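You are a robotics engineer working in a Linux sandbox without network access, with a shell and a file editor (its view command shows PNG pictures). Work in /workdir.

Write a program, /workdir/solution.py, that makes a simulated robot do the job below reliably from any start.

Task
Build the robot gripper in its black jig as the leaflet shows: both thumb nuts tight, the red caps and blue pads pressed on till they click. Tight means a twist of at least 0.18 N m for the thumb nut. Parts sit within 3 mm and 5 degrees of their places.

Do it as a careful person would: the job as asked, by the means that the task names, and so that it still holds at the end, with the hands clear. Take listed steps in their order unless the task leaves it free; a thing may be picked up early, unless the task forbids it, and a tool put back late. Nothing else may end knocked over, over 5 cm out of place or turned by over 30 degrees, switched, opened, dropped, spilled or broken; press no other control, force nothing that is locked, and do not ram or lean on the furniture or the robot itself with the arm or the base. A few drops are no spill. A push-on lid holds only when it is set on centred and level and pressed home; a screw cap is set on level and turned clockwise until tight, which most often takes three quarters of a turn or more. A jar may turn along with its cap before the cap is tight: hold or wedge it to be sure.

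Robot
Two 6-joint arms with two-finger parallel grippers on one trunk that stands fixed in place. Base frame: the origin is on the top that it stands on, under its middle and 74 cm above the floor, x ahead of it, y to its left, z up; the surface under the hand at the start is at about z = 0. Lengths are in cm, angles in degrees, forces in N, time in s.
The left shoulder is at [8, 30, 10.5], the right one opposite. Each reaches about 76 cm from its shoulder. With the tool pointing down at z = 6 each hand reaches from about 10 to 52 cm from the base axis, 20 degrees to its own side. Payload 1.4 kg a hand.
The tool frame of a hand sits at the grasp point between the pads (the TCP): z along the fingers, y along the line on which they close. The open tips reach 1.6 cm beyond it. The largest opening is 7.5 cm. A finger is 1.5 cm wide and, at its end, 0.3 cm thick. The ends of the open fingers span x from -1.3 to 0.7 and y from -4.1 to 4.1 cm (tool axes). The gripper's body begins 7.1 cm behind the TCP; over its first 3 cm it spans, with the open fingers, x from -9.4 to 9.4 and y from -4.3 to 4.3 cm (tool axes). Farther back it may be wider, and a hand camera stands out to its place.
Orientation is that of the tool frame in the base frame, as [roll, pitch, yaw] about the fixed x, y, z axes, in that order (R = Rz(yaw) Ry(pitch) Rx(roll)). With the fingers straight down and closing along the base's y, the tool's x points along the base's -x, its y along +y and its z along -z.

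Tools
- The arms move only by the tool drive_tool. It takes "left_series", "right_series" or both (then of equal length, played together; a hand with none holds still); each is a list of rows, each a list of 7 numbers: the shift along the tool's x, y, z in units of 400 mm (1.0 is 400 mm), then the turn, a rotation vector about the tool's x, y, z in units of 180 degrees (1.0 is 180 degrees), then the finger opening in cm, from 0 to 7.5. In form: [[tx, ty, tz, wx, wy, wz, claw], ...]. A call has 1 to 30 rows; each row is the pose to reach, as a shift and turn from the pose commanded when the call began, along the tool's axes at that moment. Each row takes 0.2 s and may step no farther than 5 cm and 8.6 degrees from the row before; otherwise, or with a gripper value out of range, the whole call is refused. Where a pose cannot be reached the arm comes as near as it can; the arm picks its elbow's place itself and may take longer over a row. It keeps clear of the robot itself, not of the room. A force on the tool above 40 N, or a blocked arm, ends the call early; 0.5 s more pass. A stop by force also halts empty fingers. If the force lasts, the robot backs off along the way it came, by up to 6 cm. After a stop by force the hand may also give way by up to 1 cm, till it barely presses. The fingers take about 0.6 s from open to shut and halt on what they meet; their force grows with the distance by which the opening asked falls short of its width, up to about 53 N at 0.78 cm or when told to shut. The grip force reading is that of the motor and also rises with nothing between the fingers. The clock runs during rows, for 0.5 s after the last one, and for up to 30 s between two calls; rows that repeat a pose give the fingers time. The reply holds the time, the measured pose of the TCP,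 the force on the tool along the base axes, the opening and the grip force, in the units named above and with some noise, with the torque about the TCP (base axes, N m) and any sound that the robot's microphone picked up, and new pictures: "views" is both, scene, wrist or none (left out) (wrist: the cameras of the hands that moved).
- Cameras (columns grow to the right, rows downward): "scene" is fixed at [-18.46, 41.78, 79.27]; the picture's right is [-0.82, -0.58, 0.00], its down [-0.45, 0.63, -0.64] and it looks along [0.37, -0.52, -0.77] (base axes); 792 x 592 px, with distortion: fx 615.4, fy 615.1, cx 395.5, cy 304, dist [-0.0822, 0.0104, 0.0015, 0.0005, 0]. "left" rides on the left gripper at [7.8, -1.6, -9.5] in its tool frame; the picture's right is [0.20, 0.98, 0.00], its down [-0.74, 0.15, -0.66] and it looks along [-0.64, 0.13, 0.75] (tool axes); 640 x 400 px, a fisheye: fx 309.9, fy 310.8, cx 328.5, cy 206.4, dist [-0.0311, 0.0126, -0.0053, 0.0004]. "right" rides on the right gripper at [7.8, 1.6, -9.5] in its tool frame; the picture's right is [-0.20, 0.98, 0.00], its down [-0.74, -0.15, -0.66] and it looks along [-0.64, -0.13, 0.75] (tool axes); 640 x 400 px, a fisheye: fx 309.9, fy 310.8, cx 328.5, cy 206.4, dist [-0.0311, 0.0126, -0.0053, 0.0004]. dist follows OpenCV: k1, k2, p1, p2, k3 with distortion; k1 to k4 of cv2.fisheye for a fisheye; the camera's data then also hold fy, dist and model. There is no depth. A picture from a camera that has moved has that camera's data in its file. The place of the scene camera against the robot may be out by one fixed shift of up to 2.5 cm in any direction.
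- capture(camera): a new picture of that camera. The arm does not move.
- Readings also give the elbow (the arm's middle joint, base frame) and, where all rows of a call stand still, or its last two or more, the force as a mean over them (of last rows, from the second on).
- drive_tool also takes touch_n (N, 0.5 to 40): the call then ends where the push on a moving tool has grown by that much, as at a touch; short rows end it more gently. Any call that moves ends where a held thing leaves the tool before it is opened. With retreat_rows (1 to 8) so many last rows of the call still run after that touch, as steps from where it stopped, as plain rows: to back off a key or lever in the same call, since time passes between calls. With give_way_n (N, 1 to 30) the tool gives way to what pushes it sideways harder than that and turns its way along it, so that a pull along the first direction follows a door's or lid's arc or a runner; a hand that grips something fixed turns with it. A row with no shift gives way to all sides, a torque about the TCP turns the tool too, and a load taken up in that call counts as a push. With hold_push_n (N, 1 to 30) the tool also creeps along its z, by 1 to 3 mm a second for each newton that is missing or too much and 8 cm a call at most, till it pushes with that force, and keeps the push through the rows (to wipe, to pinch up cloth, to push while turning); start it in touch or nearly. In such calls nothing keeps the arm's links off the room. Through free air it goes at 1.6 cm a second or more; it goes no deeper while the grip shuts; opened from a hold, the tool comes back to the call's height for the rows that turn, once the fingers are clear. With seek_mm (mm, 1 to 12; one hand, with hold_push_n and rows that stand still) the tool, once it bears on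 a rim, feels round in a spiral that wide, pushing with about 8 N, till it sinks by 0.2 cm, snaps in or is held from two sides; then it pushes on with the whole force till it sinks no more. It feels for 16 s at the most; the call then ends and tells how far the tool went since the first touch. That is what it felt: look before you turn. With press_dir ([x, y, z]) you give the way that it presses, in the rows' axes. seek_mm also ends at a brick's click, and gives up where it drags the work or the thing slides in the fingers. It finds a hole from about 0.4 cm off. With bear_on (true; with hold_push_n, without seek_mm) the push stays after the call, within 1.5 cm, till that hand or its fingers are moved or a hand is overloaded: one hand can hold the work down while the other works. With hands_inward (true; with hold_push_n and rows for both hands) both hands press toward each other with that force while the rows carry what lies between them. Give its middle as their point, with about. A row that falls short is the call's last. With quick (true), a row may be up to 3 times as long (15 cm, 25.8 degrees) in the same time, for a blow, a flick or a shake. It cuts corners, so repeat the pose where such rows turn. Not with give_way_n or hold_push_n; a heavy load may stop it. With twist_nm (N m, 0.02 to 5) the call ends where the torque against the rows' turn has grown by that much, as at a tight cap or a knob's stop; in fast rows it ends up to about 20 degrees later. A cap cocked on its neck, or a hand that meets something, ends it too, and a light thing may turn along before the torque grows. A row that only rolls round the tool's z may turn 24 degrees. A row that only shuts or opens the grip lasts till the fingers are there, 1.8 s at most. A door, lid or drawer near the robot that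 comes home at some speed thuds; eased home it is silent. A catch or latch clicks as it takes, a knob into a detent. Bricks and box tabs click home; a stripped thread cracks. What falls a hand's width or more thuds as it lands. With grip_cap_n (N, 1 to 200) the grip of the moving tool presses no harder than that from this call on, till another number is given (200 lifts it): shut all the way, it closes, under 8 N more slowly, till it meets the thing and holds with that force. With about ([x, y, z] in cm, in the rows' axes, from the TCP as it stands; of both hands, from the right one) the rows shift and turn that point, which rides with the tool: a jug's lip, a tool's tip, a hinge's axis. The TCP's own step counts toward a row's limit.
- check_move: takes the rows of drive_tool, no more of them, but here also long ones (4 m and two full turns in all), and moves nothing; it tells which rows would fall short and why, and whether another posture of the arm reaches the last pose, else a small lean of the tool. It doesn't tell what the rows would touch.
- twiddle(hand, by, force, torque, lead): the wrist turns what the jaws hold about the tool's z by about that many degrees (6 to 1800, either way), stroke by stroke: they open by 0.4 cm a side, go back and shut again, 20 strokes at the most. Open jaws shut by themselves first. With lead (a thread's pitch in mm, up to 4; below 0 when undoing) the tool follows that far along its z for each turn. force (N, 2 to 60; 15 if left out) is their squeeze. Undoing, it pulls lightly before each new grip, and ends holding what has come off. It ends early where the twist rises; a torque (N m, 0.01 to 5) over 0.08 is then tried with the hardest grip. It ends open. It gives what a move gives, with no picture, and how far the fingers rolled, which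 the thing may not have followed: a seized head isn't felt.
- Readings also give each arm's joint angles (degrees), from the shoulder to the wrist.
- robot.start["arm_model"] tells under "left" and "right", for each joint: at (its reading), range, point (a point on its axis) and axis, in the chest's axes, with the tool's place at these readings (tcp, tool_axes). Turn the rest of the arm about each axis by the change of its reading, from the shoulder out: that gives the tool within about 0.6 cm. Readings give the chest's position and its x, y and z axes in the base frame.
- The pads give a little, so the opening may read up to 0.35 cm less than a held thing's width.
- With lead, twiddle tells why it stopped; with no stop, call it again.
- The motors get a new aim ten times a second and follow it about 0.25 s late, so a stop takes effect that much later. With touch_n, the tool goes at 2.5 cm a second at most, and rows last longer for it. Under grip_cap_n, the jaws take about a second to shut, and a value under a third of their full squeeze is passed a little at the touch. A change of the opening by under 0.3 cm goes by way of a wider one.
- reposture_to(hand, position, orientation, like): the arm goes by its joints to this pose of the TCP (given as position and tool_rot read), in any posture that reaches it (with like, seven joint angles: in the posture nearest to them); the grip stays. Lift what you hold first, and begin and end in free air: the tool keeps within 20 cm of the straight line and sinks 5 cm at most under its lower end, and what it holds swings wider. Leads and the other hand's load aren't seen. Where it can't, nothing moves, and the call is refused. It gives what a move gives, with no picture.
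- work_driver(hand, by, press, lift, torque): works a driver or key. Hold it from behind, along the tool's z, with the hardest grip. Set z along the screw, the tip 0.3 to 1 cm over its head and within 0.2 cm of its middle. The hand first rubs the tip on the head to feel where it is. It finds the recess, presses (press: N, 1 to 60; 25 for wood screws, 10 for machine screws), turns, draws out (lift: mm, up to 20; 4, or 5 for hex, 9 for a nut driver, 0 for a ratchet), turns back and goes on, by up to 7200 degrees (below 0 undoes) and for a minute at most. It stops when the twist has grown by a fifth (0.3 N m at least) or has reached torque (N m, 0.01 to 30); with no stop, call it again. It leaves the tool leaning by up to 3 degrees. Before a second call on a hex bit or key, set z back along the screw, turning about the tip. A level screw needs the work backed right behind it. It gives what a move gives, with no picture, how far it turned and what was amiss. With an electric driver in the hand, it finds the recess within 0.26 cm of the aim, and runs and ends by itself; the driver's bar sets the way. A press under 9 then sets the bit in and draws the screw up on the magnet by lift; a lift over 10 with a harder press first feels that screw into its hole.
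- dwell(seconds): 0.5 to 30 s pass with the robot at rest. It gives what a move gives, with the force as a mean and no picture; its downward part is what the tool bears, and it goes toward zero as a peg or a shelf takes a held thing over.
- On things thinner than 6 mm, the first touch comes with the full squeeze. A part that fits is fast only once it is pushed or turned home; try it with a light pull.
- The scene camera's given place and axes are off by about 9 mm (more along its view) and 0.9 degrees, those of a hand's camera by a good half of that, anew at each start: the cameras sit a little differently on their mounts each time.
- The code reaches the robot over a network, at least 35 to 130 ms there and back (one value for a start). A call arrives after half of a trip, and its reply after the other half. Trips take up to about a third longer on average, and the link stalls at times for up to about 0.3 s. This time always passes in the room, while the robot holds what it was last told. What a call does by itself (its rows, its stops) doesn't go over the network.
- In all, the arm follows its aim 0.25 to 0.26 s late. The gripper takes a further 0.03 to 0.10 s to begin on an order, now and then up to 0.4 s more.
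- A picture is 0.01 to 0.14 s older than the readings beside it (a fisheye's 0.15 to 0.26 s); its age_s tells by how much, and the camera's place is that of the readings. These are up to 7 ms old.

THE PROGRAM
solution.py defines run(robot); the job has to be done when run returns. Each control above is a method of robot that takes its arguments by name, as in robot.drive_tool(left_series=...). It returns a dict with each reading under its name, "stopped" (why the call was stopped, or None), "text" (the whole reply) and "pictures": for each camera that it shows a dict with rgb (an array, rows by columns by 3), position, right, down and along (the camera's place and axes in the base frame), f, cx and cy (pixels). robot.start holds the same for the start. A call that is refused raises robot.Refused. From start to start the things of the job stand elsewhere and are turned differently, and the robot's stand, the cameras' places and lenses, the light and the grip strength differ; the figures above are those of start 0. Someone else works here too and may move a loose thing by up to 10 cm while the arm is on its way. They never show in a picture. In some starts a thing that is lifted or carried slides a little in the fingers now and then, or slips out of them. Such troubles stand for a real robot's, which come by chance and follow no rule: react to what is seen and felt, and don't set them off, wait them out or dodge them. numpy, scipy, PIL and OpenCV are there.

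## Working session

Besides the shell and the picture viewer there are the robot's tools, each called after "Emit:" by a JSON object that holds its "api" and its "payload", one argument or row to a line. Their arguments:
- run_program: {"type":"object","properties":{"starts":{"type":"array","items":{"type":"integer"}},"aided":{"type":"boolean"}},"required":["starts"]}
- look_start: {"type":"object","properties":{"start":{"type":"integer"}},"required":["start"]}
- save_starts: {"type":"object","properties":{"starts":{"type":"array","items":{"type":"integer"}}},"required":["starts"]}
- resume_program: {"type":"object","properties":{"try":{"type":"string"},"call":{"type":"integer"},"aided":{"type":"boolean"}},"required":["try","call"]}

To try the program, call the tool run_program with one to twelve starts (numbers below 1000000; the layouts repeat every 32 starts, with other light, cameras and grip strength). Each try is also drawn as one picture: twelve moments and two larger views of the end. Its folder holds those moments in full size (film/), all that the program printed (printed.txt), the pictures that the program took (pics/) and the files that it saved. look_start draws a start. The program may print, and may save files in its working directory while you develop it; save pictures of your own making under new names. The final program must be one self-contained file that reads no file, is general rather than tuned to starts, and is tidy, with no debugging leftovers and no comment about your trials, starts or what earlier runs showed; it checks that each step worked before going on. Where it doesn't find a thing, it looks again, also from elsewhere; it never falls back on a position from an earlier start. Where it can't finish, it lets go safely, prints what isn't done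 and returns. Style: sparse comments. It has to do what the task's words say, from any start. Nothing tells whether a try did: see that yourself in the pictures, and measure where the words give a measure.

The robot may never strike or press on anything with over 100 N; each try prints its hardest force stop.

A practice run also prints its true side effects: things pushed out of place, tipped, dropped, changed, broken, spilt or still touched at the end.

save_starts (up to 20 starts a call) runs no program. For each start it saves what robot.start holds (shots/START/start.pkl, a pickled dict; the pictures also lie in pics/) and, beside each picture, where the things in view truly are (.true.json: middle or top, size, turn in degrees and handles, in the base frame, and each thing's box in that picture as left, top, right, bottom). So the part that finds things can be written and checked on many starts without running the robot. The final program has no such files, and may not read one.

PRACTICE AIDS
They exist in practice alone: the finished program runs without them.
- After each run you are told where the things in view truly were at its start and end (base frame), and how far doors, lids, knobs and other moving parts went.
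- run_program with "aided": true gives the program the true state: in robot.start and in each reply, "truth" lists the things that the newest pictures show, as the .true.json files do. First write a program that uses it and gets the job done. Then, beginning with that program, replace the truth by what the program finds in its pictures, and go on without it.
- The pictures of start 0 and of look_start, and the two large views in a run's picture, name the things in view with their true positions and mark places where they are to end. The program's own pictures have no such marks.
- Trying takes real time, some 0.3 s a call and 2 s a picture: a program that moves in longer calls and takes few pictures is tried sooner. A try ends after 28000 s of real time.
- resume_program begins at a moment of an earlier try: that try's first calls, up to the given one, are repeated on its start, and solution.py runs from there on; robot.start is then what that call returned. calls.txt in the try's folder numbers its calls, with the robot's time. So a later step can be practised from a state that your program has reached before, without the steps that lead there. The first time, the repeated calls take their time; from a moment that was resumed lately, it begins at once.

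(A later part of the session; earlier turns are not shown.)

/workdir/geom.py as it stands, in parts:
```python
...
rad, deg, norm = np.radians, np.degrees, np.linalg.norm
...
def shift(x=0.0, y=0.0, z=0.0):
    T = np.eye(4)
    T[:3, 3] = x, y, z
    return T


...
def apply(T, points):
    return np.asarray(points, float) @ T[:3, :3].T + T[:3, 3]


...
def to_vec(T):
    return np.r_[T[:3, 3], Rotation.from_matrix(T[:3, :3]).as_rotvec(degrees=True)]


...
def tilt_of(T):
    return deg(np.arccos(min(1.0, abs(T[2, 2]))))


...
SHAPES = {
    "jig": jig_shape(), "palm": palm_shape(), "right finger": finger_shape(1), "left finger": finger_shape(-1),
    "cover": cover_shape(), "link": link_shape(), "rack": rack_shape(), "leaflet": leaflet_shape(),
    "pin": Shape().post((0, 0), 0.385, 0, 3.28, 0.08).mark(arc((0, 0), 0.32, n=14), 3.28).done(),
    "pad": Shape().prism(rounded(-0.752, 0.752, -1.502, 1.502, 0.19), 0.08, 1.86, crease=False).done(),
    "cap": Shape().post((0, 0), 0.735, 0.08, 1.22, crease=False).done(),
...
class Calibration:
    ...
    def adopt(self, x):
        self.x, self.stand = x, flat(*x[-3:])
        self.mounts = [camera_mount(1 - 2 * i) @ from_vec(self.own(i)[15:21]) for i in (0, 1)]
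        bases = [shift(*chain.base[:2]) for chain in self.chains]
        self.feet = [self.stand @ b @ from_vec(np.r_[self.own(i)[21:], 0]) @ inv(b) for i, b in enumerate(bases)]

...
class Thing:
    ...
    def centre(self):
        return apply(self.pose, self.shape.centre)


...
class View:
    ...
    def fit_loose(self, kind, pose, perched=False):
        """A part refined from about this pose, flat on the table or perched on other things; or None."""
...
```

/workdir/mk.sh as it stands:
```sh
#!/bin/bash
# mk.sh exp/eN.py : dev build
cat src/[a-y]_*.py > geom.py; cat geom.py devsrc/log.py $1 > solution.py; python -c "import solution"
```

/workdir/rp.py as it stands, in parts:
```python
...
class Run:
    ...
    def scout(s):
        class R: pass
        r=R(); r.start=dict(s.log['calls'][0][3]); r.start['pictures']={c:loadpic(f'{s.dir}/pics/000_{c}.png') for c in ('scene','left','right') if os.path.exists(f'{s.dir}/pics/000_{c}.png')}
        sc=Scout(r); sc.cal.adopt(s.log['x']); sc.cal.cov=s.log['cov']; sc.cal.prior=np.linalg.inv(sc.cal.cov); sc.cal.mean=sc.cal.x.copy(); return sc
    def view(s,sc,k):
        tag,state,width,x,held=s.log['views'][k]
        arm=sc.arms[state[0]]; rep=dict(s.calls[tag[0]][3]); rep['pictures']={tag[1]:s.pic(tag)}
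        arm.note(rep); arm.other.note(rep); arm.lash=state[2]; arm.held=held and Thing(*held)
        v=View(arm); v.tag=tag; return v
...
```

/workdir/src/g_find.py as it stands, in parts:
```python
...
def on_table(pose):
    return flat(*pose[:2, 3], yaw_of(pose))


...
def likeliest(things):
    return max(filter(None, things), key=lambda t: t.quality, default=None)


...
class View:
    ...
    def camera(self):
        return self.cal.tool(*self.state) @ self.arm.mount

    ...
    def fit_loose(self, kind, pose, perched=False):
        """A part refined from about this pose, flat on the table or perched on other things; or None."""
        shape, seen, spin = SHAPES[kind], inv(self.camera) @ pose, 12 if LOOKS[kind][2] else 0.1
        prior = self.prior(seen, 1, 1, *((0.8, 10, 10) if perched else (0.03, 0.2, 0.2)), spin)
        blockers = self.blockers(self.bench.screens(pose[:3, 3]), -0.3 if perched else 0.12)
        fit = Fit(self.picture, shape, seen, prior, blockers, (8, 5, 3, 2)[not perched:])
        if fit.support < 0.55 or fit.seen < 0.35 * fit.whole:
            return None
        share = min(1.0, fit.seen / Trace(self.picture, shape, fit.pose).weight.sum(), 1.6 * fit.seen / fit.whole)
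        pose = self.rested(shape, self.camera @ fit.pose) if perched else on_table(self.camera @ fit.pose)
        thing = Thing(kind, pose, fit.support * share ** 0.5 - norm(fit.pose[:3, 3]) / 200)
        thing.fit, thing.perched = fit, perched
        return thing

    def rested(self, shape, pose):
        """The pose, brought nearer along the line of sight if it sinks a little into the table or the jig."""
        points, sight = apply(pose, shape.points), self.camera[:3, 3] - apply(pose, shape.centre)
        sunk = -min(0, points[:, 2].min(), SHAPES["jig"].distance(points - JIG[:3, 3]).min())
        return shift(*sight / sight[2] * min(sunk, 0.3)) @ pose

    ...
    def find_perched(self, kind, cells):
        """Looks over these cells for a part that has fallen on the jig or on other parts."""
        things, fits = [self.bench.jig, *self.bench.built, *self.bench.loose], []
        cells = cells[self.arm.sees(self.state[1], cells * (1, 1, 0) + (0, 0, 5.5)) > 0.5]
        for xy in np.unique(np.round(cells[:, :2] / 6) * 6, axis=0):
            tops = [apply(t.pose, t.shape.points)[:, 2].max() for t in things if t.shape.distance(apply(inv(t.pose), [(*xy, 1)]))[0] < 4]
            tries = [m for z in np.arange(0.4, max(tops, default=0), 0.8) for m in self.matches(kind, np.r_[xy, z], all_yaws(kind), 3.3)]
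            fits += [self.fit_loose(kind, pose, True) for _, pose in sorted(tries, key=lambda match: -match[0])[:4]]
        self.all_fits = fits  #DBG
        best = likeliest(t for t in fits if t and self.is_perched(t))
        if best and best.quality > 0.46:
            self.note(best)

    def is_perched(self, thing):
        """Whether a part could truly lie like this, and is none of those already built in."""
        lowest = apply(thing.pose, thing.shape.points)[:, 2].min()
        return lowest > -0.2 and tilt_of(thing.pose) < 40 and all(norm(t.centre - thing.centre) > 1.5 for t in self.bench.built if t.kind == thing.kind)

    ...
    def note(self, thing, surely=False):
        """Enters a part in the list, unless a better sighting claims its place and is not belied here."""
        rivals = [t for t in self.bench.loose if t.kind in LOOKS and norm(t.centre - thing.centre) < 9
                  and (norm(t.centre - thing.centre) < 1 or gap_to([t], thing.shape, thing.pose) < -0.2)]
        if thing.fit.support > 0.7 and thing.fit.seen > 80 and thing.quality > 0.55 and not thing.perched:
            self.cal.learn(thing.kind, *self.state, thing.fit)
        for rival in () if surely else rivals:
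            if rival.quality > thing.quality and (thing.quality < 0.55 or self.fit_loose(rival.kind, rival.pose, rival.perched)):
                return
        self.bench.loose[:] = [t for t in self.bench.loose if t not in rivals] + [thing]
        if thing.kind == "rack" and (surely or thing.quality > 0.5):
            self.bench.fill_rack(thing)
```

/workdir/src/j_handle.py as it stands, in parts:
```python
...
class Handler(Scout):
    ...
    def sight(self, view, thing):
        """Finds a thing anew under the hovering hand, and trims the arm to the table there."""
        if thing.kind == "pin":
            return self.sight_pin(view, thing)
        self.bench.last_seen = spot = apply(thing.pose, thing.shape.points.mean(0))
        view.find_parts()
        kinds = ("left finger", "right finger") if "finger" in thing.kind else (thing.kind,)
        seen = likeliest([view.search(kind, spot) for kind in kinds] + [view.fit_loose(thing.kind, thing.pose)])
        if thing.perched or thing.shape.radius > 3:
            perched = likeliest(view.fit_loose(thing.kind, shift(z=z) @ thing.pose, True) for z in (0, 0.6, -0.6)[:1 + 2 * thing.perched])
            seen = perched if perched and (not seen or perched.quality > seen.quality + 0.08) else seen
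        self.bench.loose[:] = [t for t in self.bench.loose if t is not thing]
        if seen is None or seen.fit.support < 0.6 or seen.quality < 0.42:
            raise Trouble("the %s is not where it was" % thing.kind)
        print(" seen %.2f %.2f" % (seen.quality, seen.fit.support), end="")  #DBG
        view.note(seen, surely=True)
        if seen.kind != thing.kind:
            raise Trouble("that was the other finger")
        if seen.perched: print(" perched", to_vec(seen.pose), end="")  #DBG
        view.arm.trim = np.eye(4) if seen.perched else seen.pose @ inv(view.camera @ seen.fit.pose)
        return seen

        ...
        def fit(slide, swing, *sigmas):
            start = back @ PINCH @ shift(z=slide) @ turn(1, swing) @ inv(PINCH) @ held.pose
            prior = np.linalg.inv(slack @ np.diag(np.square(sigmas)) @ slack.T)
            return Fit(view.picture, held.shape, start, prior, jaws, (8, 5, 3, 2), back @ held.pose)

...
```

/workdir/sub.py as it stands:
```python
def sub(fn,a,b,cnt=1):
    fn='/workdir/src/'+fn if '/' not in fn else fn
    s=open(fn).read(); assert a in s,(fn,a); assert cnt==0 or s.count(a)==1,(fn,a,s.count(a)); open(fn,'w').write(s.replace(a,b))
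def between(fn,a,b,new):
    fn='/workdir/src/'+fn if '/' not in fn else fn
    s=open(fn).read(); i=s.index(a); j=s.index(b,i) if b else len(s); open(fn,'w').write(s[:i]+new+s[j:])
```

```bash
cd /workdir && cat src/e_calib.py; cat t_dev.py; cat rp.py; cat devsrc/log.py
```

```text
# ---------------------------------------------------------------- calibration

JIG = shift(z=0.8)
MASSES = ((1, (0, 0, 13), 1.0), (2, (12, 0, 6), 0.9), (3, (2, 0, -5), 0.4), (5, (0, 0, -5), 1.05))
AXES = 2, 1, 1, 1, 0, 2


def twists(frames, axes, T):
    """How a turn of one degree about each of these axes moves T, in T's own frame."""
    a = np.array([f[:3, k] for f, k in zip(frames, axes)])
    arm = T[:3, 3] - np.array([f[:3, 3] for f in frames])
    return np.c_[rad(np.cross(a, arm)) @ T[:3, :3], a @ T[:3, :3]].T


def carried(A, B):
    """Turns a small move of frame A into the move of B, which rides on it (each in its own frame)."""
    return np.c_[np.r_[B[:3, :3].T @ A[:3, :3], np.zeros((3, 3))], twists([A] * 3, range(3), B)]


class Calibration:
    """Finds where the robot stands in the jig's frame, and for each arm what its readings leave out.

    An arm has 6 joint offsets, 3 sags, 6 plays, 6 numbers for its camera's mount and 5 for its foot.
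    """

    MEAN = np.r_[np.zeros(6), 0.0, 0.0, 0.5, -0.1, [-0.04] * 5, np.zeros(11)]
    SIGMA = np.r_[2.5, 2, 2, 4, 3, 3, 0.3, 0.3, 0.5, [0.05] * 6, 0.6, 0.6, 0.6, 1, 1, 1, 0.5, 0.5, 0.5, 0.7, 0.7]
    LOOSE = np.array([0.07, 0.05, 0.05, 0.1, 0.1, 0.1])

    def __init__(self):
        self.chains = Chain(1), Chain(-1)
        self.mean = np.r_[self.MEAN, self.MEAN, 0, 0, 0]
        self.prior = sure(*self.SIGMA, *self.SIGMA, 3, 3, 5)
        self.cov, self.sights = np.linalg.inv(self.prior), []
        self.adopt(self.mean.copy())

    def own(self, i):
        return self.x[26 * i:26 * i + 26]

    def adopt(self, x):
        self.x, self.stand = x, flat(*x[-3:])
        self.mounts = [camera_mount(1 - 2 * i) @ from_vec(self.own(i)[15:21]) for i in (0, 1)]
        bases = [shift(*chain.base[:2]) for chain in self.chains]
        self.feet = [self.stand @ b @ from_vec(np.r_[self.own(i)[21:], 0]) @ inv(b) for i, b in enumerate(bases)]

    def expect_jig(self, pose):
        """Start from this place of the jig in the robot's base frame."""
        stand = inv(flat(*pose[:2, 3], yaw_of(pose)))
        self.mean[-3:] = *stand[:2, 3], yaw_of(stand)
        self.adopt(np.r_[self.x[:-3], self.mean[-3:]])

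    def terms(self, i, q, lash):
        frames = self.chains[i].frames(q)
        sag = np.zeros((6, 3))
        for link, centre, mass in MASSES:
            for j in range(1, min(link, 3) + 1):
                lever = (apply(frames[link], centre) - frames[j][:3, 3]) @ frames[0][:3, 0]
                sag[j, j - 1] += 0.0981 * mass * lever
        return np.c_[np.eye(6), sag, np.diag(lash)]

    def error(self, i, q, lash):
        return self.terms(i, q, lash) @ self.own(i)[:15]

    def tool(self, i, q, lash):
        return self.feet[i] @ self.chains[i].fk(q + self.error(i, q, lash))

    def joints_for(self, i, tool, lash=np.zeros(6)):
        """The joint readings at which the tool truly has this pose."""
        true = self.chains[i].ik(inv(self.feet[i]) @ tool)
        return None if true is None else true - self.error(i, true - self.own(i)[:6], lash)

    def jacobians(self, i, q, terms, seen):
        """Where a thing seen from the camera lies, and how joints and parameters move it."""
        frames = self.feet[i] @ self.chains[i].frames(q + terms @ self.own(i)[:15])
        camera = frames[-1] @ self.mounts[i]
        place = camera @ seen
        by_joint = twists(frames[:6], AXES, place)
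        by_foot = carried(self.feet[i] @ shift(*self.chains[i].base[:2]), place)[:, :5]
        J = np.zeros((6, len(self.x)))
        J[:, 26 * i:26 * i + 26] = np.c_[by_joint @ terms, carried(camera, place), by_foot]
        J[:, -3:] = carried(shift(*self.stand[:3, 3]), place)[:, [0, 1, 5]]
        return place, (by_joint * self.LOOSE ** 2) @ by_joint.T, J

    def doubt(self, i, q, lash, seen):
        """Covariance of a thing's place in the camera's frame, as the arm's model gives it."""
        _, loose, J = self.jacobians(i, q, self.terms(i, q, lash), seen)
        return J @ self.cov @ J.T + loose + 1e-4 * np.eye(6)

    def learn(self, what, i, q, lash, fit):
        """`what` was seen: the jig, the hand's own jaws, or a thing lying on the table."""
        cov = np.linalg.inv(fit.info + 1e-3 * np.eye(6)) + np.diag([4e-4] * 3 + [4e-3] * 3)
        self.sights.append((what, i, q, self.terms(i, q, lash), fit.pose, cov))
        for _ in range(2 if len(self.sights) < 8 else 1):
            H = self.improve()
        if len(self.sights) >= 36:
            self.prior, self.mean, self.sights = H, self.x.copy(), []

    def improve(self):
        H, g = self.prior.copy(), self.prior @ (self.mean - self.x)
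        for what, i, q, terms, seen, cov in self.sights:
            place, loose, J = self.jacobians(i, q, terms, seen)
            rows = slice(0, 6)
            if what == "jaws":
                J *= np.isin(np.arange(len(self.x)) - 26 * i, range(15, 21))
                gap = to_vec(inv(self.mounts[i] @ seen))
            elif what == "jig":
                cov, gap = cov + loose, to_vec(inv(place) @ JIG)
            else:
                rows = slice(2, 5)
                cov, gap = 2 * cov + loose, to_vec(inv(place) @ flat(*place[:2, 3], yaw_of(place)))
            J, gap, cov = J[rows], gap[rows], cov[rows, rows]
            W = np.linalg.inv(cov) / (1 + gap @ np.linalg.solve(cov + J @ self.cov @ J.T, gap) / 25)
            H += J.T @ W @ J
            g += J.T @ W @ gap
        self.cov = np.linalg.inv(H)
        self.adopt(self.x + self.cov @ g)
        return H
from rp import *
out=[]
for d in sorted(glob.glob('runs/020_*')):
    r=Run(d); sc=r.scout(); V={v[0]:v for v in r.log['views']}; best={}
    for tag,kind,pose,sup,seen,_,_ in r.log['fits']:
        if tag in V and kind in LOOKS and sup>0.6 and norm(pose[:3,3])<21 and V[tag][4] is None and SHAPES[kind].radius>3:
            v=V[tag]; sc.cal.adopt(v[3]); P=sc.cal.tool(*v[1])@sc.cal.mounts[v[1][0]]@pose
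            if abs(P[:2,3]).max()>11 and sup>best.get((tag,kind),(0,))[0]: best[tag,kind]=(sup,apply(P,SHAPES[kind].centre)[2]-SHAPES[kind].centre[2],tilt_of(P),kind)
    out+=best.values()
for k in LOOKS:
    a=np.array([o[1:3] for o in out if o[3]==k])
    if len(a): print(k,len(a),np.percentile(a[:,0],[0,5,50,95,100]),np.percentile(a[:,1],[50,95,100]))
from geom import *
import pickle,json,glob,os,time,sys
from collections import Counter
np.set_printoptions(precision=2,suppress=True,linewidth=200)
def loadpic(fn):
    d=json.load(open(fn[:-4]+'.json')); d['rgb']=cv2.imread(fn)[:,:,::-1].copy(); return d
class Run:
    def __init__(s,name):
        s.dir=name if os.path.isdir(name) else sorted(glob.glob(f'/workdir/runs/{name}'))[-1]
        s.log=pickle.load(open(s.dir+'/log.pkl','rb'))
        files=sorted((f for f in glob.glob(s.dir+'/pics/*.png') if not os.path.basename(f).startswith('000')),key=lambda f:int(os.path.basename(f).split('_')[0]))
        s.files={}
        tags=[]
        for n,name,kw,r,t in s.log['calls']:
            if name=='capture': tags.append((n,kw['camera']))
            elif kw.get('views')=='wrist': tags+= [(n,h) for h in ('left','right') if h+'_series' in kw]
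        files=files[len(files)-len(tags):]
        s.files=dict(zip(tags,files)); s.calls={c[0]:c for c in s.log['calls']}
    def pic(s,tag): return loadpic(s.files[tag])
    def scout(s):
        class R: pass
        r=R(); r.start=dict(s.log['calls'][0][3]); r.start['pictures']={c:loadpic(f'{s.dir}/pics/000_{c}.png') for c in ('scene','left','right') if os.path.exists(f'{s.dir}/pics/000_{c}.png')}
        sc=Scout(r); sc.cal.adopt(s.log['x']); sc.cal.cov=s.log['cov']; sc.cal.prior=np.linalg.inv(sc.cal.cov); sc.cal.mean=sc.cal.x.copy(); return sc
    def view(s,sc,k):
        tag,state,width,x,held=s.log['views'][k]
        arm=sc.arms[state[0]]; rep=dict(s.calls[tag[0]][3]); rep['pictures']={tag[1]:s.pic(tag)}
        arm.note(rep); arm.other.note(rep); arm.lash=state[2]; arm.held=held and Thing(*held)
        v=View(arm); v.tag=tag; return v
def sheet(ims,cols,fn='v/a.png'):
    H=max(i.shape[0] for i in ims);W=max(i.shape[1] for i in ims)
    ims=[cv2.copyMakeBorder(np.ascontiguousarray(i),0,H-i.shape[0],0,W-i.shape[1],0) for i in ims]
    while len(ims)%cols: ims.append(np.zeros_like(ims[0]))
    cv2.imwrite(fn,np.vstack([np.hstack(ims[i:i+cols]) for i in range(0,len(ims),cols)])[:,:,::-1])
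import geom
Thing.__setstate__=lambda t,d:(t.__dict__.update(d),setattr(t,'shape',SHAPES[t.kind])) and None
class _U(pickle.Unpickler):
    def persistent_load(s,n): return getattr(geom,n,None) or geom.Scout
def cks(name):
    d=sorted(glob.glob(f'/workdir/runs/{name}'))[-1]
    return sorted(glob.glob(d+'/ck_*.pkl'),key=lambda f:int(f.split('_')[-1][:-4]))
def ck(name,k=0): return _U(open(cks(name)[k],'rb')).load()
WANTED=["palm","left finger","right finger","rack","cover"]+["link"]*4+["nut","pad"]*2+["cap"]*4


# ================================================================ dev harness
import pickle, time, traceback, os
LOG = dict(calls=[], fits=[], views=[], notes=[])
class Tap:
    def __init__(s, robot):
        s.robot, s.start, s.Refused, s.n = robot, robot.start, robot.Refused, 0
    def __getattr__(s, name):
        def call(**kw):
            t = time.time(); r = getattr(s.robot, name)(**kw); s.n += 1
            for cam, p in (r.get("pictures") or {}).items(): p["tag"] = (s.n, cam)
            LOG["calls"].append((s.n, name, kw, {k: v for k, v in r.items() if k != "pictures"}, time.time() - t))
            return r
        return call
_pi, _ti, _ts, _vi = Picture.__init__, Trace.__init__, Trace.support, View.__init__
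def pinit(s, p): _pi(s, p); s.tag = p.get("tag", (0, None))
def tinit(s, picture, shape, *a, **k): _ti(s, picture, shape, *a, **k); s.shape = shape
def tsup(t, pose):
    v = _ts(t, pose); kind = next((n for n, x in SHAPES.items() if x is t.shape), "jaws")
    LOG["fits"].append((t.picture.tag, kind, pose, v, t.weight.sum(), t.pixels(pose).astype(np.float16), t.match(t.moved(pose), 0.8)[1].astype(np.float16)))
    return v
def vinit(s, arm):
    _vi(s, arm); LOG["views"].append((s.picture.tag, s.state, arm.width, s.cal.x.copy(), arm.held and (arm.held.kind, arm.held.pose)))
Picture.__init__, Trace.__init__, Trace.support, View.__init__ = pinit, tinit, tsup, vinit
np.set_printoptions(precision=2, suppress=True, linewidth=200)
def harness(robot, body):
    tap = Tap(robot); t0 = time.time()
    import contextlib
    cv2.setNumThreads(1)
    with open("dbg.txt", "w") as f, contextlib.redirect_stdout(f):
        try: res = body(tap)
        except Exception: traceback.print_exc(file=sys.stdout); res = "CRASH " + traceback.format_exc()[-100:]
        print("\nRESULT", res)
    print(res, end="")
    import resource; print(" mem", resource.getrusage(0).ru_maxrss // 1024, "calls", tap.n, "cpu %.0f real %.0f" % (time.process_time(), time.time() - t0), "sim", LOG["calls"] and LOG["calls"][-1][3].get("time"))
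    pickle.dump(LOG, open("log.pkl", "wb"))

Thing.__getstate__ = lambda t: {k: v for k, v in t.__dict__.items() if k not in ("fit", "shape")}
def _tset(t, d): t.__dict__.update(d); t.shape = SHAPES[t.kind]
Thing.__setstate__ = _tset
Arm.__getstate__ = lambda a: {k: v for k, v in a.__dict__.items() if k not in ("robot", "reply")}
Scout.__getstate__ = lambda a: {k: v for k, v in a.__dict__.items() if k not in ("robot",)}
import sys, io, types
class _P(pickle.Pickler):
    def persistent_id(s, o): return o.__name__ if isinstance(o, type) and globals().get(o.__name__) is o and o.__module__ == __name__ else None
class _U(pickle.Unpickler):
    def persistent_load(s, n): return globals()[n]
def checkpoint(s, name=""):
    n = s.robot.n + getattr(s, "n0", 0); s.n_at = n; print(" @%d" % n, end="")
    _P(open("ck_%d.pkl" % n, "wb")).dump(s); sys.stdout.flush()
    LOG["notes"].append((n, "ck", name)); LOG["x"], LOG["cov"], LOG["leaflet"] = s.cal.x, s.cal.cov, s.bench.leaflet.pose
def restore(robot, cls):
    if robot.start["time"] == 0: return None
    s = _U(open(open("/workdir/resume.txt").read().strip(), "rb")).load(); s.__class__ = cls
    s.robot, s.n0 = robot, s.n_at
    for a in s.arms: a.robot = robot; a.note(robot.start)
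    return s
def _one_thread():
    import ctypes
        lib = ctypes.CDLL(line)
        for f in ("scipy_openblas_set_num_threads64_", "scipy_openblas_set_num_threads", "openblas_set_num_threads"):
            if hasattr(lib, f): getattr(lib, f)(1)
_one_thread()
```

```bash
cd /workdir && ls runs | tail -30; df -h . | tail -1; cat t_per.py; head -c 2500 runs/023*/dbg.txt | head -60
```

```text
019_start23
019_start3
019_start9
020_start224
020_start226
020_start227
020_start229
020_start231
020_start233
020_start235
020_start237
020_start239
020_start244
020_start247
020_start248
021_start0
021_start11
021_start24
021_start7
022_start7
023_start11
023_start13
023_start2
023_start28
023_start29
023_start30
023_start31
023_start39
023_start45
023_start7
/dev/vda        252G  5.4G   76G   7% /
from rp import *
r=Run('020_start239'); sc=r.scout(); k0=ck('020_start239',-1); sc.bench.built=k0.bench.built; sc.bench.leaflet.pose=r.log['leaflet']; sc.bench.leaflet.shape=SHAPES['leaflet']
cells=np.array([(x,y,0.) for x in range(-12,13,3) for y in range(-12,13,3)])
for k,v in enumerate(r.log['views']):
    if v[0][0]<105 or v[0][0]>200: continue
    sc.bench.loose[:]=[]
    view=r.view(sc,k); t=time.process_time(); view.find_perched('left finger',cells)
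    F=sorted(filter(None,view.all_fits),key=lambda t:-t.quality)
    if view.all_fits: print(v[0],len(view.all_fits),'%.1fs'%(time.process_time()-t),[('%.2f %.2f'%(t.quality,t.fit.support),to_vec(t.pose).round(1).tolist()) for t in F[:3]])
==> runs/023_start11/dbg.txt <==
 @31
palm left p8 r0 s0 w5.0 [-14.  -4.] seen 0.61 0.71 touch -0.06 width 4.99
  DROP palm [ -0.73  -2.74   6.75   0.     0.   -22.08] 47 TROUBLE dropped
palm right p0 r0 s0 w5.0 [-2. -4.] seen 0.67 0.75 TROUBLE the palm lies otherwise than was thought
palm right p0 r0 s0 w5.0 [-2. -4.] TROUBLE the palm is not where it was
palm right p8 r0 s0 w5.0 [-2. -4.] seen 0.62 0.71 TROUBLE the palm lies otherwise than was thought
palm right p0 r0 s0 w5.0 [-2. -4.] TROUBLE the palm is not where it was
palm left p8 r0 s0 w5.0 [-2. -4.] seen 0.55 0.65 TROUBLE the palm lies otherwise than was thought
palm left p8 r0 s0 w5.0 [-2. -4.] TROUBLE the palm is not where it was
palm left p15 r0 s0 w5.0 [-2. -4.] seen 0.58 0.66 TROUBLE the palm lies otherwise than was thought
palm left p8 r0 s0 w5.0 [-2. -4.] TROUBLE the palm is not where it was
palm right p0 r0 s0 w5.0 [-2. -4.] seen 0.67 0.75 TROUBLE the palm lies otherwise than was thought
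palm right p0 r0 s0 w5.0 [-2. -4.] TROUBLE the palm is not where it was
palm left p8 r0 s0 w5.0 [-2. -4.] seen 0.57 0.67 TROUBLE the palm lies otherwise than was thought
palm right p0 r0 s0 w5.0 [-2. -4.] TROUBLE the palm is not where it was
palm left p8 r0 s0 w5.0 [-2. -4.] seen 0.56 0.66 TROUBLE the palm lies otherwise than was thought
RESULT GAVE UP ('palm', 0) the palm lies otherwise than was thought

==> runs/023_start13/dbg.txt <==
 @27
cap right p0 r28 s0 w1.5 [26. 28.] seen 0.74 0.83 touch -0.03 width 1.43
  put down [16. 12.] held 0.52 0.80 [ 0.14  0.48 -5.85]
palm right p0 r0 s0 w5.0 [-16. -15.] seen 0.65 0.73 touch 0.03 width 4.97
  DROP palm [1.69 1.04 8.49 0.   0.   7.69] 68 TROUBLE dropped
palm right p0 r0 s0 w5.0 [2. 1.] seen 0.65 0.74 TROUBLE the palm lies otherwise than was thought
palm right p0 r0 s0 w5.0 [2. 1.] TROUBLE the palm is not where it was
palm right p8 r0 s0 w5.0 [2. 1.] seen 0.62 0.72 TROUBLE the palm lies otherwise than was thought
palm right p0 r0 s0 w5.0 [2. 1.] TROUBLE the palm is not where it was
palm right p8 r0 s0 w5.0 [2. 1.] seen 0.61 0.70 TROUBLE the palm lies otherwise than was thought
palm right p0 r0 s0 w5.0 [2. 1.] TROUBLE the palm is not where it was
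palm left p15 r0 s0 w5.0 [2. 1.] seen 0.57 0.67 TROUBLE the palm lies otherwise than was thought
palm right p0 r0 s0 w5.0 [2. 1.] TROUBLE the palm is not where it was
palm right p0 r0 s0 w5.0 [1. 1.] seen 0.65 0.73 TROUBLE the palm lies otherwise than was thought
palm right p0 r0 s0 w5.0 [2. 1.] TROUBLE the palm is not where it was
palm right p8 r0 s0 w5.0 [2. 1.] seen 0.61 0.70 TROUBLE the palm lies otherwise than was thought
palm right p0 r0 s0 w5.0 [2. 1.] TROUBLE the palm is not where it was
palm right p0 r0 s0 w5.0 [2. 1.] seen 0.64 0.73 TROUBLE the palm lies otherwise than was thought
RESULT GAVE UP ('palm', 0) the palm lies otherwise than was thought

==> runs/023_start2/dbg.txt <==
 @28
palm right p0 r0 s0 w5.0 [-17.  -9.] seen 0.62 0.70 touch 0.05 width 4.97
  DROP palm [ 7.83  0.86  6.99  0.    0.   17.43] 41 TROUBLE dropped
palm right p0 r0 s0 w5.0 [ 9. -2.] seen 0.60 0.68 TROUBLE the palm lies otherwise than was thought
palm right p0 r0 s-18 w5.0 [ 9. -2.] TROUBLE the palm is not where it was
palm right p0 r0 s0 w5.0 [ 9. -2.] seen 0.56 0.65 TROUBLE the palm lies otherwise than was thought
palm right p0 r0 s0 w5.0 [ 8. -2.] TROUBLE the palm is not where it was
palm right p0 r0 s0 w5.0 [ 9. -2.] seen 0.58 0.67 TROUBLE the palm lies otherwise than was thought
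palm right p0 r0 s-18 w5.0 [ 8. -2.] TROUBLE the palm is not where it was
palm right p0 r0 s0 w5.0 [ 9. -2.] seen 0.58 0.67 TROUBLE the palm lies otherwise than was thought
palm right p15 r0 s0 w5.0 [ 8. -2.] TROUBLE the palm is not where it was
palm right p-8 r0 s0 w5.0 [ 9. -2.] seen 0.60 0.70 TROUBLE the palm lies otherwise than was thought
palm right p-15 r0 s18 w5.0 [ 8. -2.] seen 0.53 0.61 perched [ 8.56 -1.    0.99  3.    8.25 -3.71] TROUBLE the palm lies otherwise than was thought
palm right p-8 r0 s0 w5.0 [ 9. -2.] seen 0.55 0.64 TROUBLE the palm lies otherwise than was thought
palm right p45 r0 s18 w5.0 [ 9. -1.] TROUBLE the palm is not where it was
palm right p-8 r0 s0 w5.0 [ 9. -2.] seen 0.61 0.70 TROUBLE the palm lies otherwise than was thought
RESULT GAVE UP ('palm', 0) the palm lies otherwise than was thought

==> runs/023_start28/dbg.txt <==
```

```bash
cd /workdir && cat > /tmp/ed.py <<'EOF'
from sub import *
sub('src/g_find.py','''        pose = self.rested(shape, self.camera @ fit.pose) if perched else on_table(self.camera @ fit.pose)
        thing = Thing(kind, pose, fit.support * share ** 0.5 - norm(fit.pose[:3, 3]) / 200)
        thing.fit, thing.perched = fit, perched
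        return thing
''','''        pose, quality = self.camera @ fit.pose, fit.support * share ** 0.5 - norm(fit.pose[:3, 3]) / 200
        raised = apply(pose, shape.centre)[2] > shape.centre[2] + 0.35 or tilt_of(pose) > 2.5
        thing = Thing(kind, self.rested(shape, pose) if perched and raised else on_table(pose), quality)
        thing.fit, thing.raised, thing.perched = fit, raised, perched and raised
        return thing
''')
sub('src/g_find.py',"thing.quality > 0.55 and not thing.perched:","thing.quality > 0.55 and not thing.raised:")
sub('src/g_find.py',"best = likeliest(t for t in fits if t and self.is_perched(t))","best = likeliest(t for t in fits if t and t.perched and self.may_lie(t))")
sub('src/g_find.py',"def is_perched(self, thing):","def may_lie(self, thing):")
sub('src/j_handle.py','''            seen = perched if perched and (not seen or perched.quality > seen.quality + 0.08) else seen
''','''            seen = perched if perched and (not seen or perched.quality > seen.quality + (-0.05 if seen.raised else 0.08)) else seen
''')
EOF
python /tmp/ed.py && ./mk.sh exp/e14.py && cat > t_sight.py <<'EOF'
from rp import *
import io,contextlib
# replay close sights of run 023: palm dropped on the jig
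for d in sorted(glob.glob('runs/023_*')):
    r=Run(d); sc=r.scout(); sc.__class__=Builder
    sc.bench.leaflet.pose=r.log['leaflet']; sc.bench.leaflet.shape=SHAPES['leaflet']
    F={}
    for tag,kind,pose,sup,seen,_,_ in r.log['fits']:
        if kind=='palm' and sup>0.6 and norm(pose[:3,3])<22 and sup>F.get(tag,(0,))[0]: F[tag]=(sup,pose)
    n=0
    for k,v in enumerate(r.log['views']):
        if v[0] in F and v[4] is None:
            sc.cal.adopt(v[3]); view=r.view(sc,k); P=view.camera@F[v[0]][1]
            if abs(P[:2,3]).max()>12.5: continue
            for per in (True,False):
                th=Thing('palm',P if per else on_table(P),0.6); th.perched=per; sc.bench.loose[:]=[th]
                try:
                    with contextlib.redirect_stdout(io.StringIO()): s=sc.sight(view,th)
                    print(d[9:],v[0],per,s.perched,'%.2f'%s.quality,to_vec(s.pose))
                except Trouble as t: print(d[9:],v[0],per,t)
            n+=1
            if n==2: break
EOF
time python t_sight.py
```

```text
start11 (51, 'right') True True 0.67 [ -1.64  -3.88   1.39   0.42   0.24 -16.47]
start11 (51, 'right') False True 0.58 [ -1.64  -3.82   1.29   1.8   -0.8  -16.8 ]
start11 (54, 'right') True True 0.62 [ -1.55  -3.92   1.42   0.26  -0.03 -16.46]
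start11 (54, 'right') False the palm is not where it was
start13 (70, 'right') True True 0.66 [ 1.81  1.33  1.33  1.15 -4.88  8.84]
start13 (70, 'right') False True 0.66 [ 1.81  1.33  1.33  1.17 -4.87  8.85]
start13 (73, 'right') True True 0.62 [ 1.86  1.31  1.38  0.56 -5.17  8.89]
start13 (73, 'right') False the palm is not where it was
start2 (43, 'right') True True 0.61 [ 8.59 -1.11  1.08  0.81 10.38 -3.08]
start2 (43, 'right') False the palm is not where it was
start2 (47, 'right') True True 0.57 [ 8.49 -1.11  1.11 -0.28  9.97 -2.76]
start2 (47, 'right') False the palm is not where it was
start28 (43, 'right') True True 0.65 [  8.34  -3.79   1.46   0.09   0.53 -16.16]
start28 (43, 'right') False True 0.56 [  8.38  -3.71   1.29   1.46  -1.13 -16.87]
start28 (46, 'right') True True 0.65 [  8.35  -3.73   1.33   0.25   0.45 -16.08]
start28 (46, 'right') False True 0.62 [  8.35  -3.72   1.32   0.37   0.36 -16.14]
start29 (89, 'left') True True 0.58 [  3.31  -0.9    1.57   1.27  -5.28 -10.01]
start29 (89, 'left') False the palm is not where it was
start29 (94, 'left') True True 0.58 [  3.29  -0.94   1.5    1.54  -5.31 -10.11]
start29 (94, 'left') False True 0.55 [  3.29  -0.94   1.48   1.54  -5.27 -10.05]
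start30 (65, 'right') True True 0.61 [  0.61  -3.08   1.17   6.61  -3.1  -52.06]
start30 (65, 'right') False the palm is not where it was
start30 (68, 'right') True True 0.63 [  0.6   -3.07   1.13   6.92  -3.41 -52.09]
start30 (68, 'right') False the palm is not where it was
start31 (66, 'left') True True 0.65 [-5.23 -7.42  1.4   0.21 -0.22  9.55]
start31 (66, 'left') False True 0.65 [-5.23 -7.42  1.4   0.17 -0.24  9.55]
start31 (70, 'left') True True 0.65 [-5.24 -7.4   1.36  0.45 -0.43  9.47]
start31 (70, 'left') False True 0.65 [-5.24 -7.4   1.36  0.47 -0.43  9.47]
start39 (93, 'right') True True 0.62 [ -8.14  -5.96   1.14   0.67 -10.66  -0.51]
start39 (93, 'right') False True 0.62 [ -8.14  -5.96   1.13   0.71 -10.59  -0.5 ]
start39 (96, 'right') True True 0.68 [ -8.18  -5.98   1.12  -0.08 -11.17  -0.3 ]
start39 (96, 'right') False the palm is not where it was
start45 (74, 'right') True True 0.66 [ -0.84   2.05   1.34   2.06   4.89 -36.35]
start45 (74, 'right') False True 0.57 [ -0.81   2.08   1.24   2.83   3.06 -36.66]
start45 (77, 'right') True True 0.67 [ -0.87   2.05   1.32   2.19   4.52 -36.2 ]
start45 (77, 'right') False the palm is not where it was
start7 (106, 'right') True True 0.62 [  2.87  -1.24   1.36  -1.82  -4.56 -42.6 ]
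start7 (106, 'right') False True 0.61 [  2.89  -1.24   1.32  -0.97  -4.21 -42.47]
start7 (110, 'right') True True 0.67 [  2.89  -1.27   1.3   -1.9   -4.64 -42.39]
start7 (110, 'right') False the palm is not where it was
real	0m51.826s
user	0m51.700s
sys	0m0.231s
```

```bash
cd /workdir && cat > /tmp/ed.py <<'EOF'
from sub import *
sub('src/j_handle.py','''            perched = likeliest(view.fit_loose(thing.kind, shift(z=z) @ thing.pose, True) for z in (0, 0.6, -0.6)[:1 + 2 * thing.perched])
            seen = perched if perched and (not seen or perched.quality > seen.quality + (-0.05 if seen.raised else 0.08)) else seen
''','''            level = seen and not seen.raised
            lifts = [0] if level else (0, 0.6, -0.6) if thing.perched else (0, 0.7, 1.4)
            free = likeliest(view.fit_loose(thing.kind, shift(z=z) @ thing.pose, True) for z in lifts)
            seen = free if free and (not seen or free.quality > seen.quality + (0.08 if level else -0.05)) else seen
''')
EOF
python /tmp/ed.py && ./mk.sh exp/e14.py && python t_sight.py | grep False
```

```text
start11 (51, 'right') False True 0.67 [ -1.64  -3.88   1.39   0.42   0.28 -16.47]
start11 (54, 'right') False True 0.62 [ -1.55  -3.92   1.42   0.27  -0.04 -16.46]
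start13 (70, 'right') False True 0.66 [ 1.81  1.33  1.32  1.16 -4.86  8.85]
start13 (73, 'right') False True 0.62 [ 1.86  1.31  1.38  0.55 -5.17  8.89]
start2 (43, 'right') False the palm is not where it was
start2 (47, 'right') False the palm is not where it was
start28 (43, 'right') False True 0.65 [  8.34  -3.79   1.46   0.1    0.54 -16.16]
start28 (46, 'right') False True 0.65 [  8.35  -3.72   1.33   0.27   0.45 -16.08]
start29 (89, 'left') False True 0.58 [  3.31  -0.9    1.57   1.26  -5.28 -10.01]
start29 (94, 'left') False True 0.58 [  3.29  -0.94   1.5    1.52  -5.3  -10.11]
start30 (65, 'right') False True 0.61 [  0.61  -3.08   1.17   6.59  -3.09 -52.06]
start30 (68, 'right') False True 0.63 [  0.6   -3.07   1.13   6.89  -3.4  -52.1 ]
start31 (66, 'left') False True 0.65 [-5.23 -7.42  1.4   0.17 -0.24  9.55]
start31 (70, 'left') False True 0.65 [-5.24 -7.4   1.36  0.47 -0.43  9.47]
start39 (93, 'right') False True 0.62 [ -8.14  -5.96   1.13   0.71 -10.59  -0.5 ]
start39 (96, 'right') False True 0.68 [ -8.19  -5.98   1.12  -0.12 -11.16  -0.31]
start45 (74, 'right') False True 0.66 [ -0.84   2.05   1.34   2.09   4.87 -36.35]
start45 (77, 'right') False True 0.67 [ -0.87   2.05   1.32   2.18   4.52 -36.2 ]
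start7 (106, 'right') False True 0.62 [  2.87  -1.24   1.36  -1.8   -4.56 -42.6 ]
start7 (110, 'right') False True 0.66 [  2.89  -1.26   1.3   -1.98  -4.64 -42.38]
```

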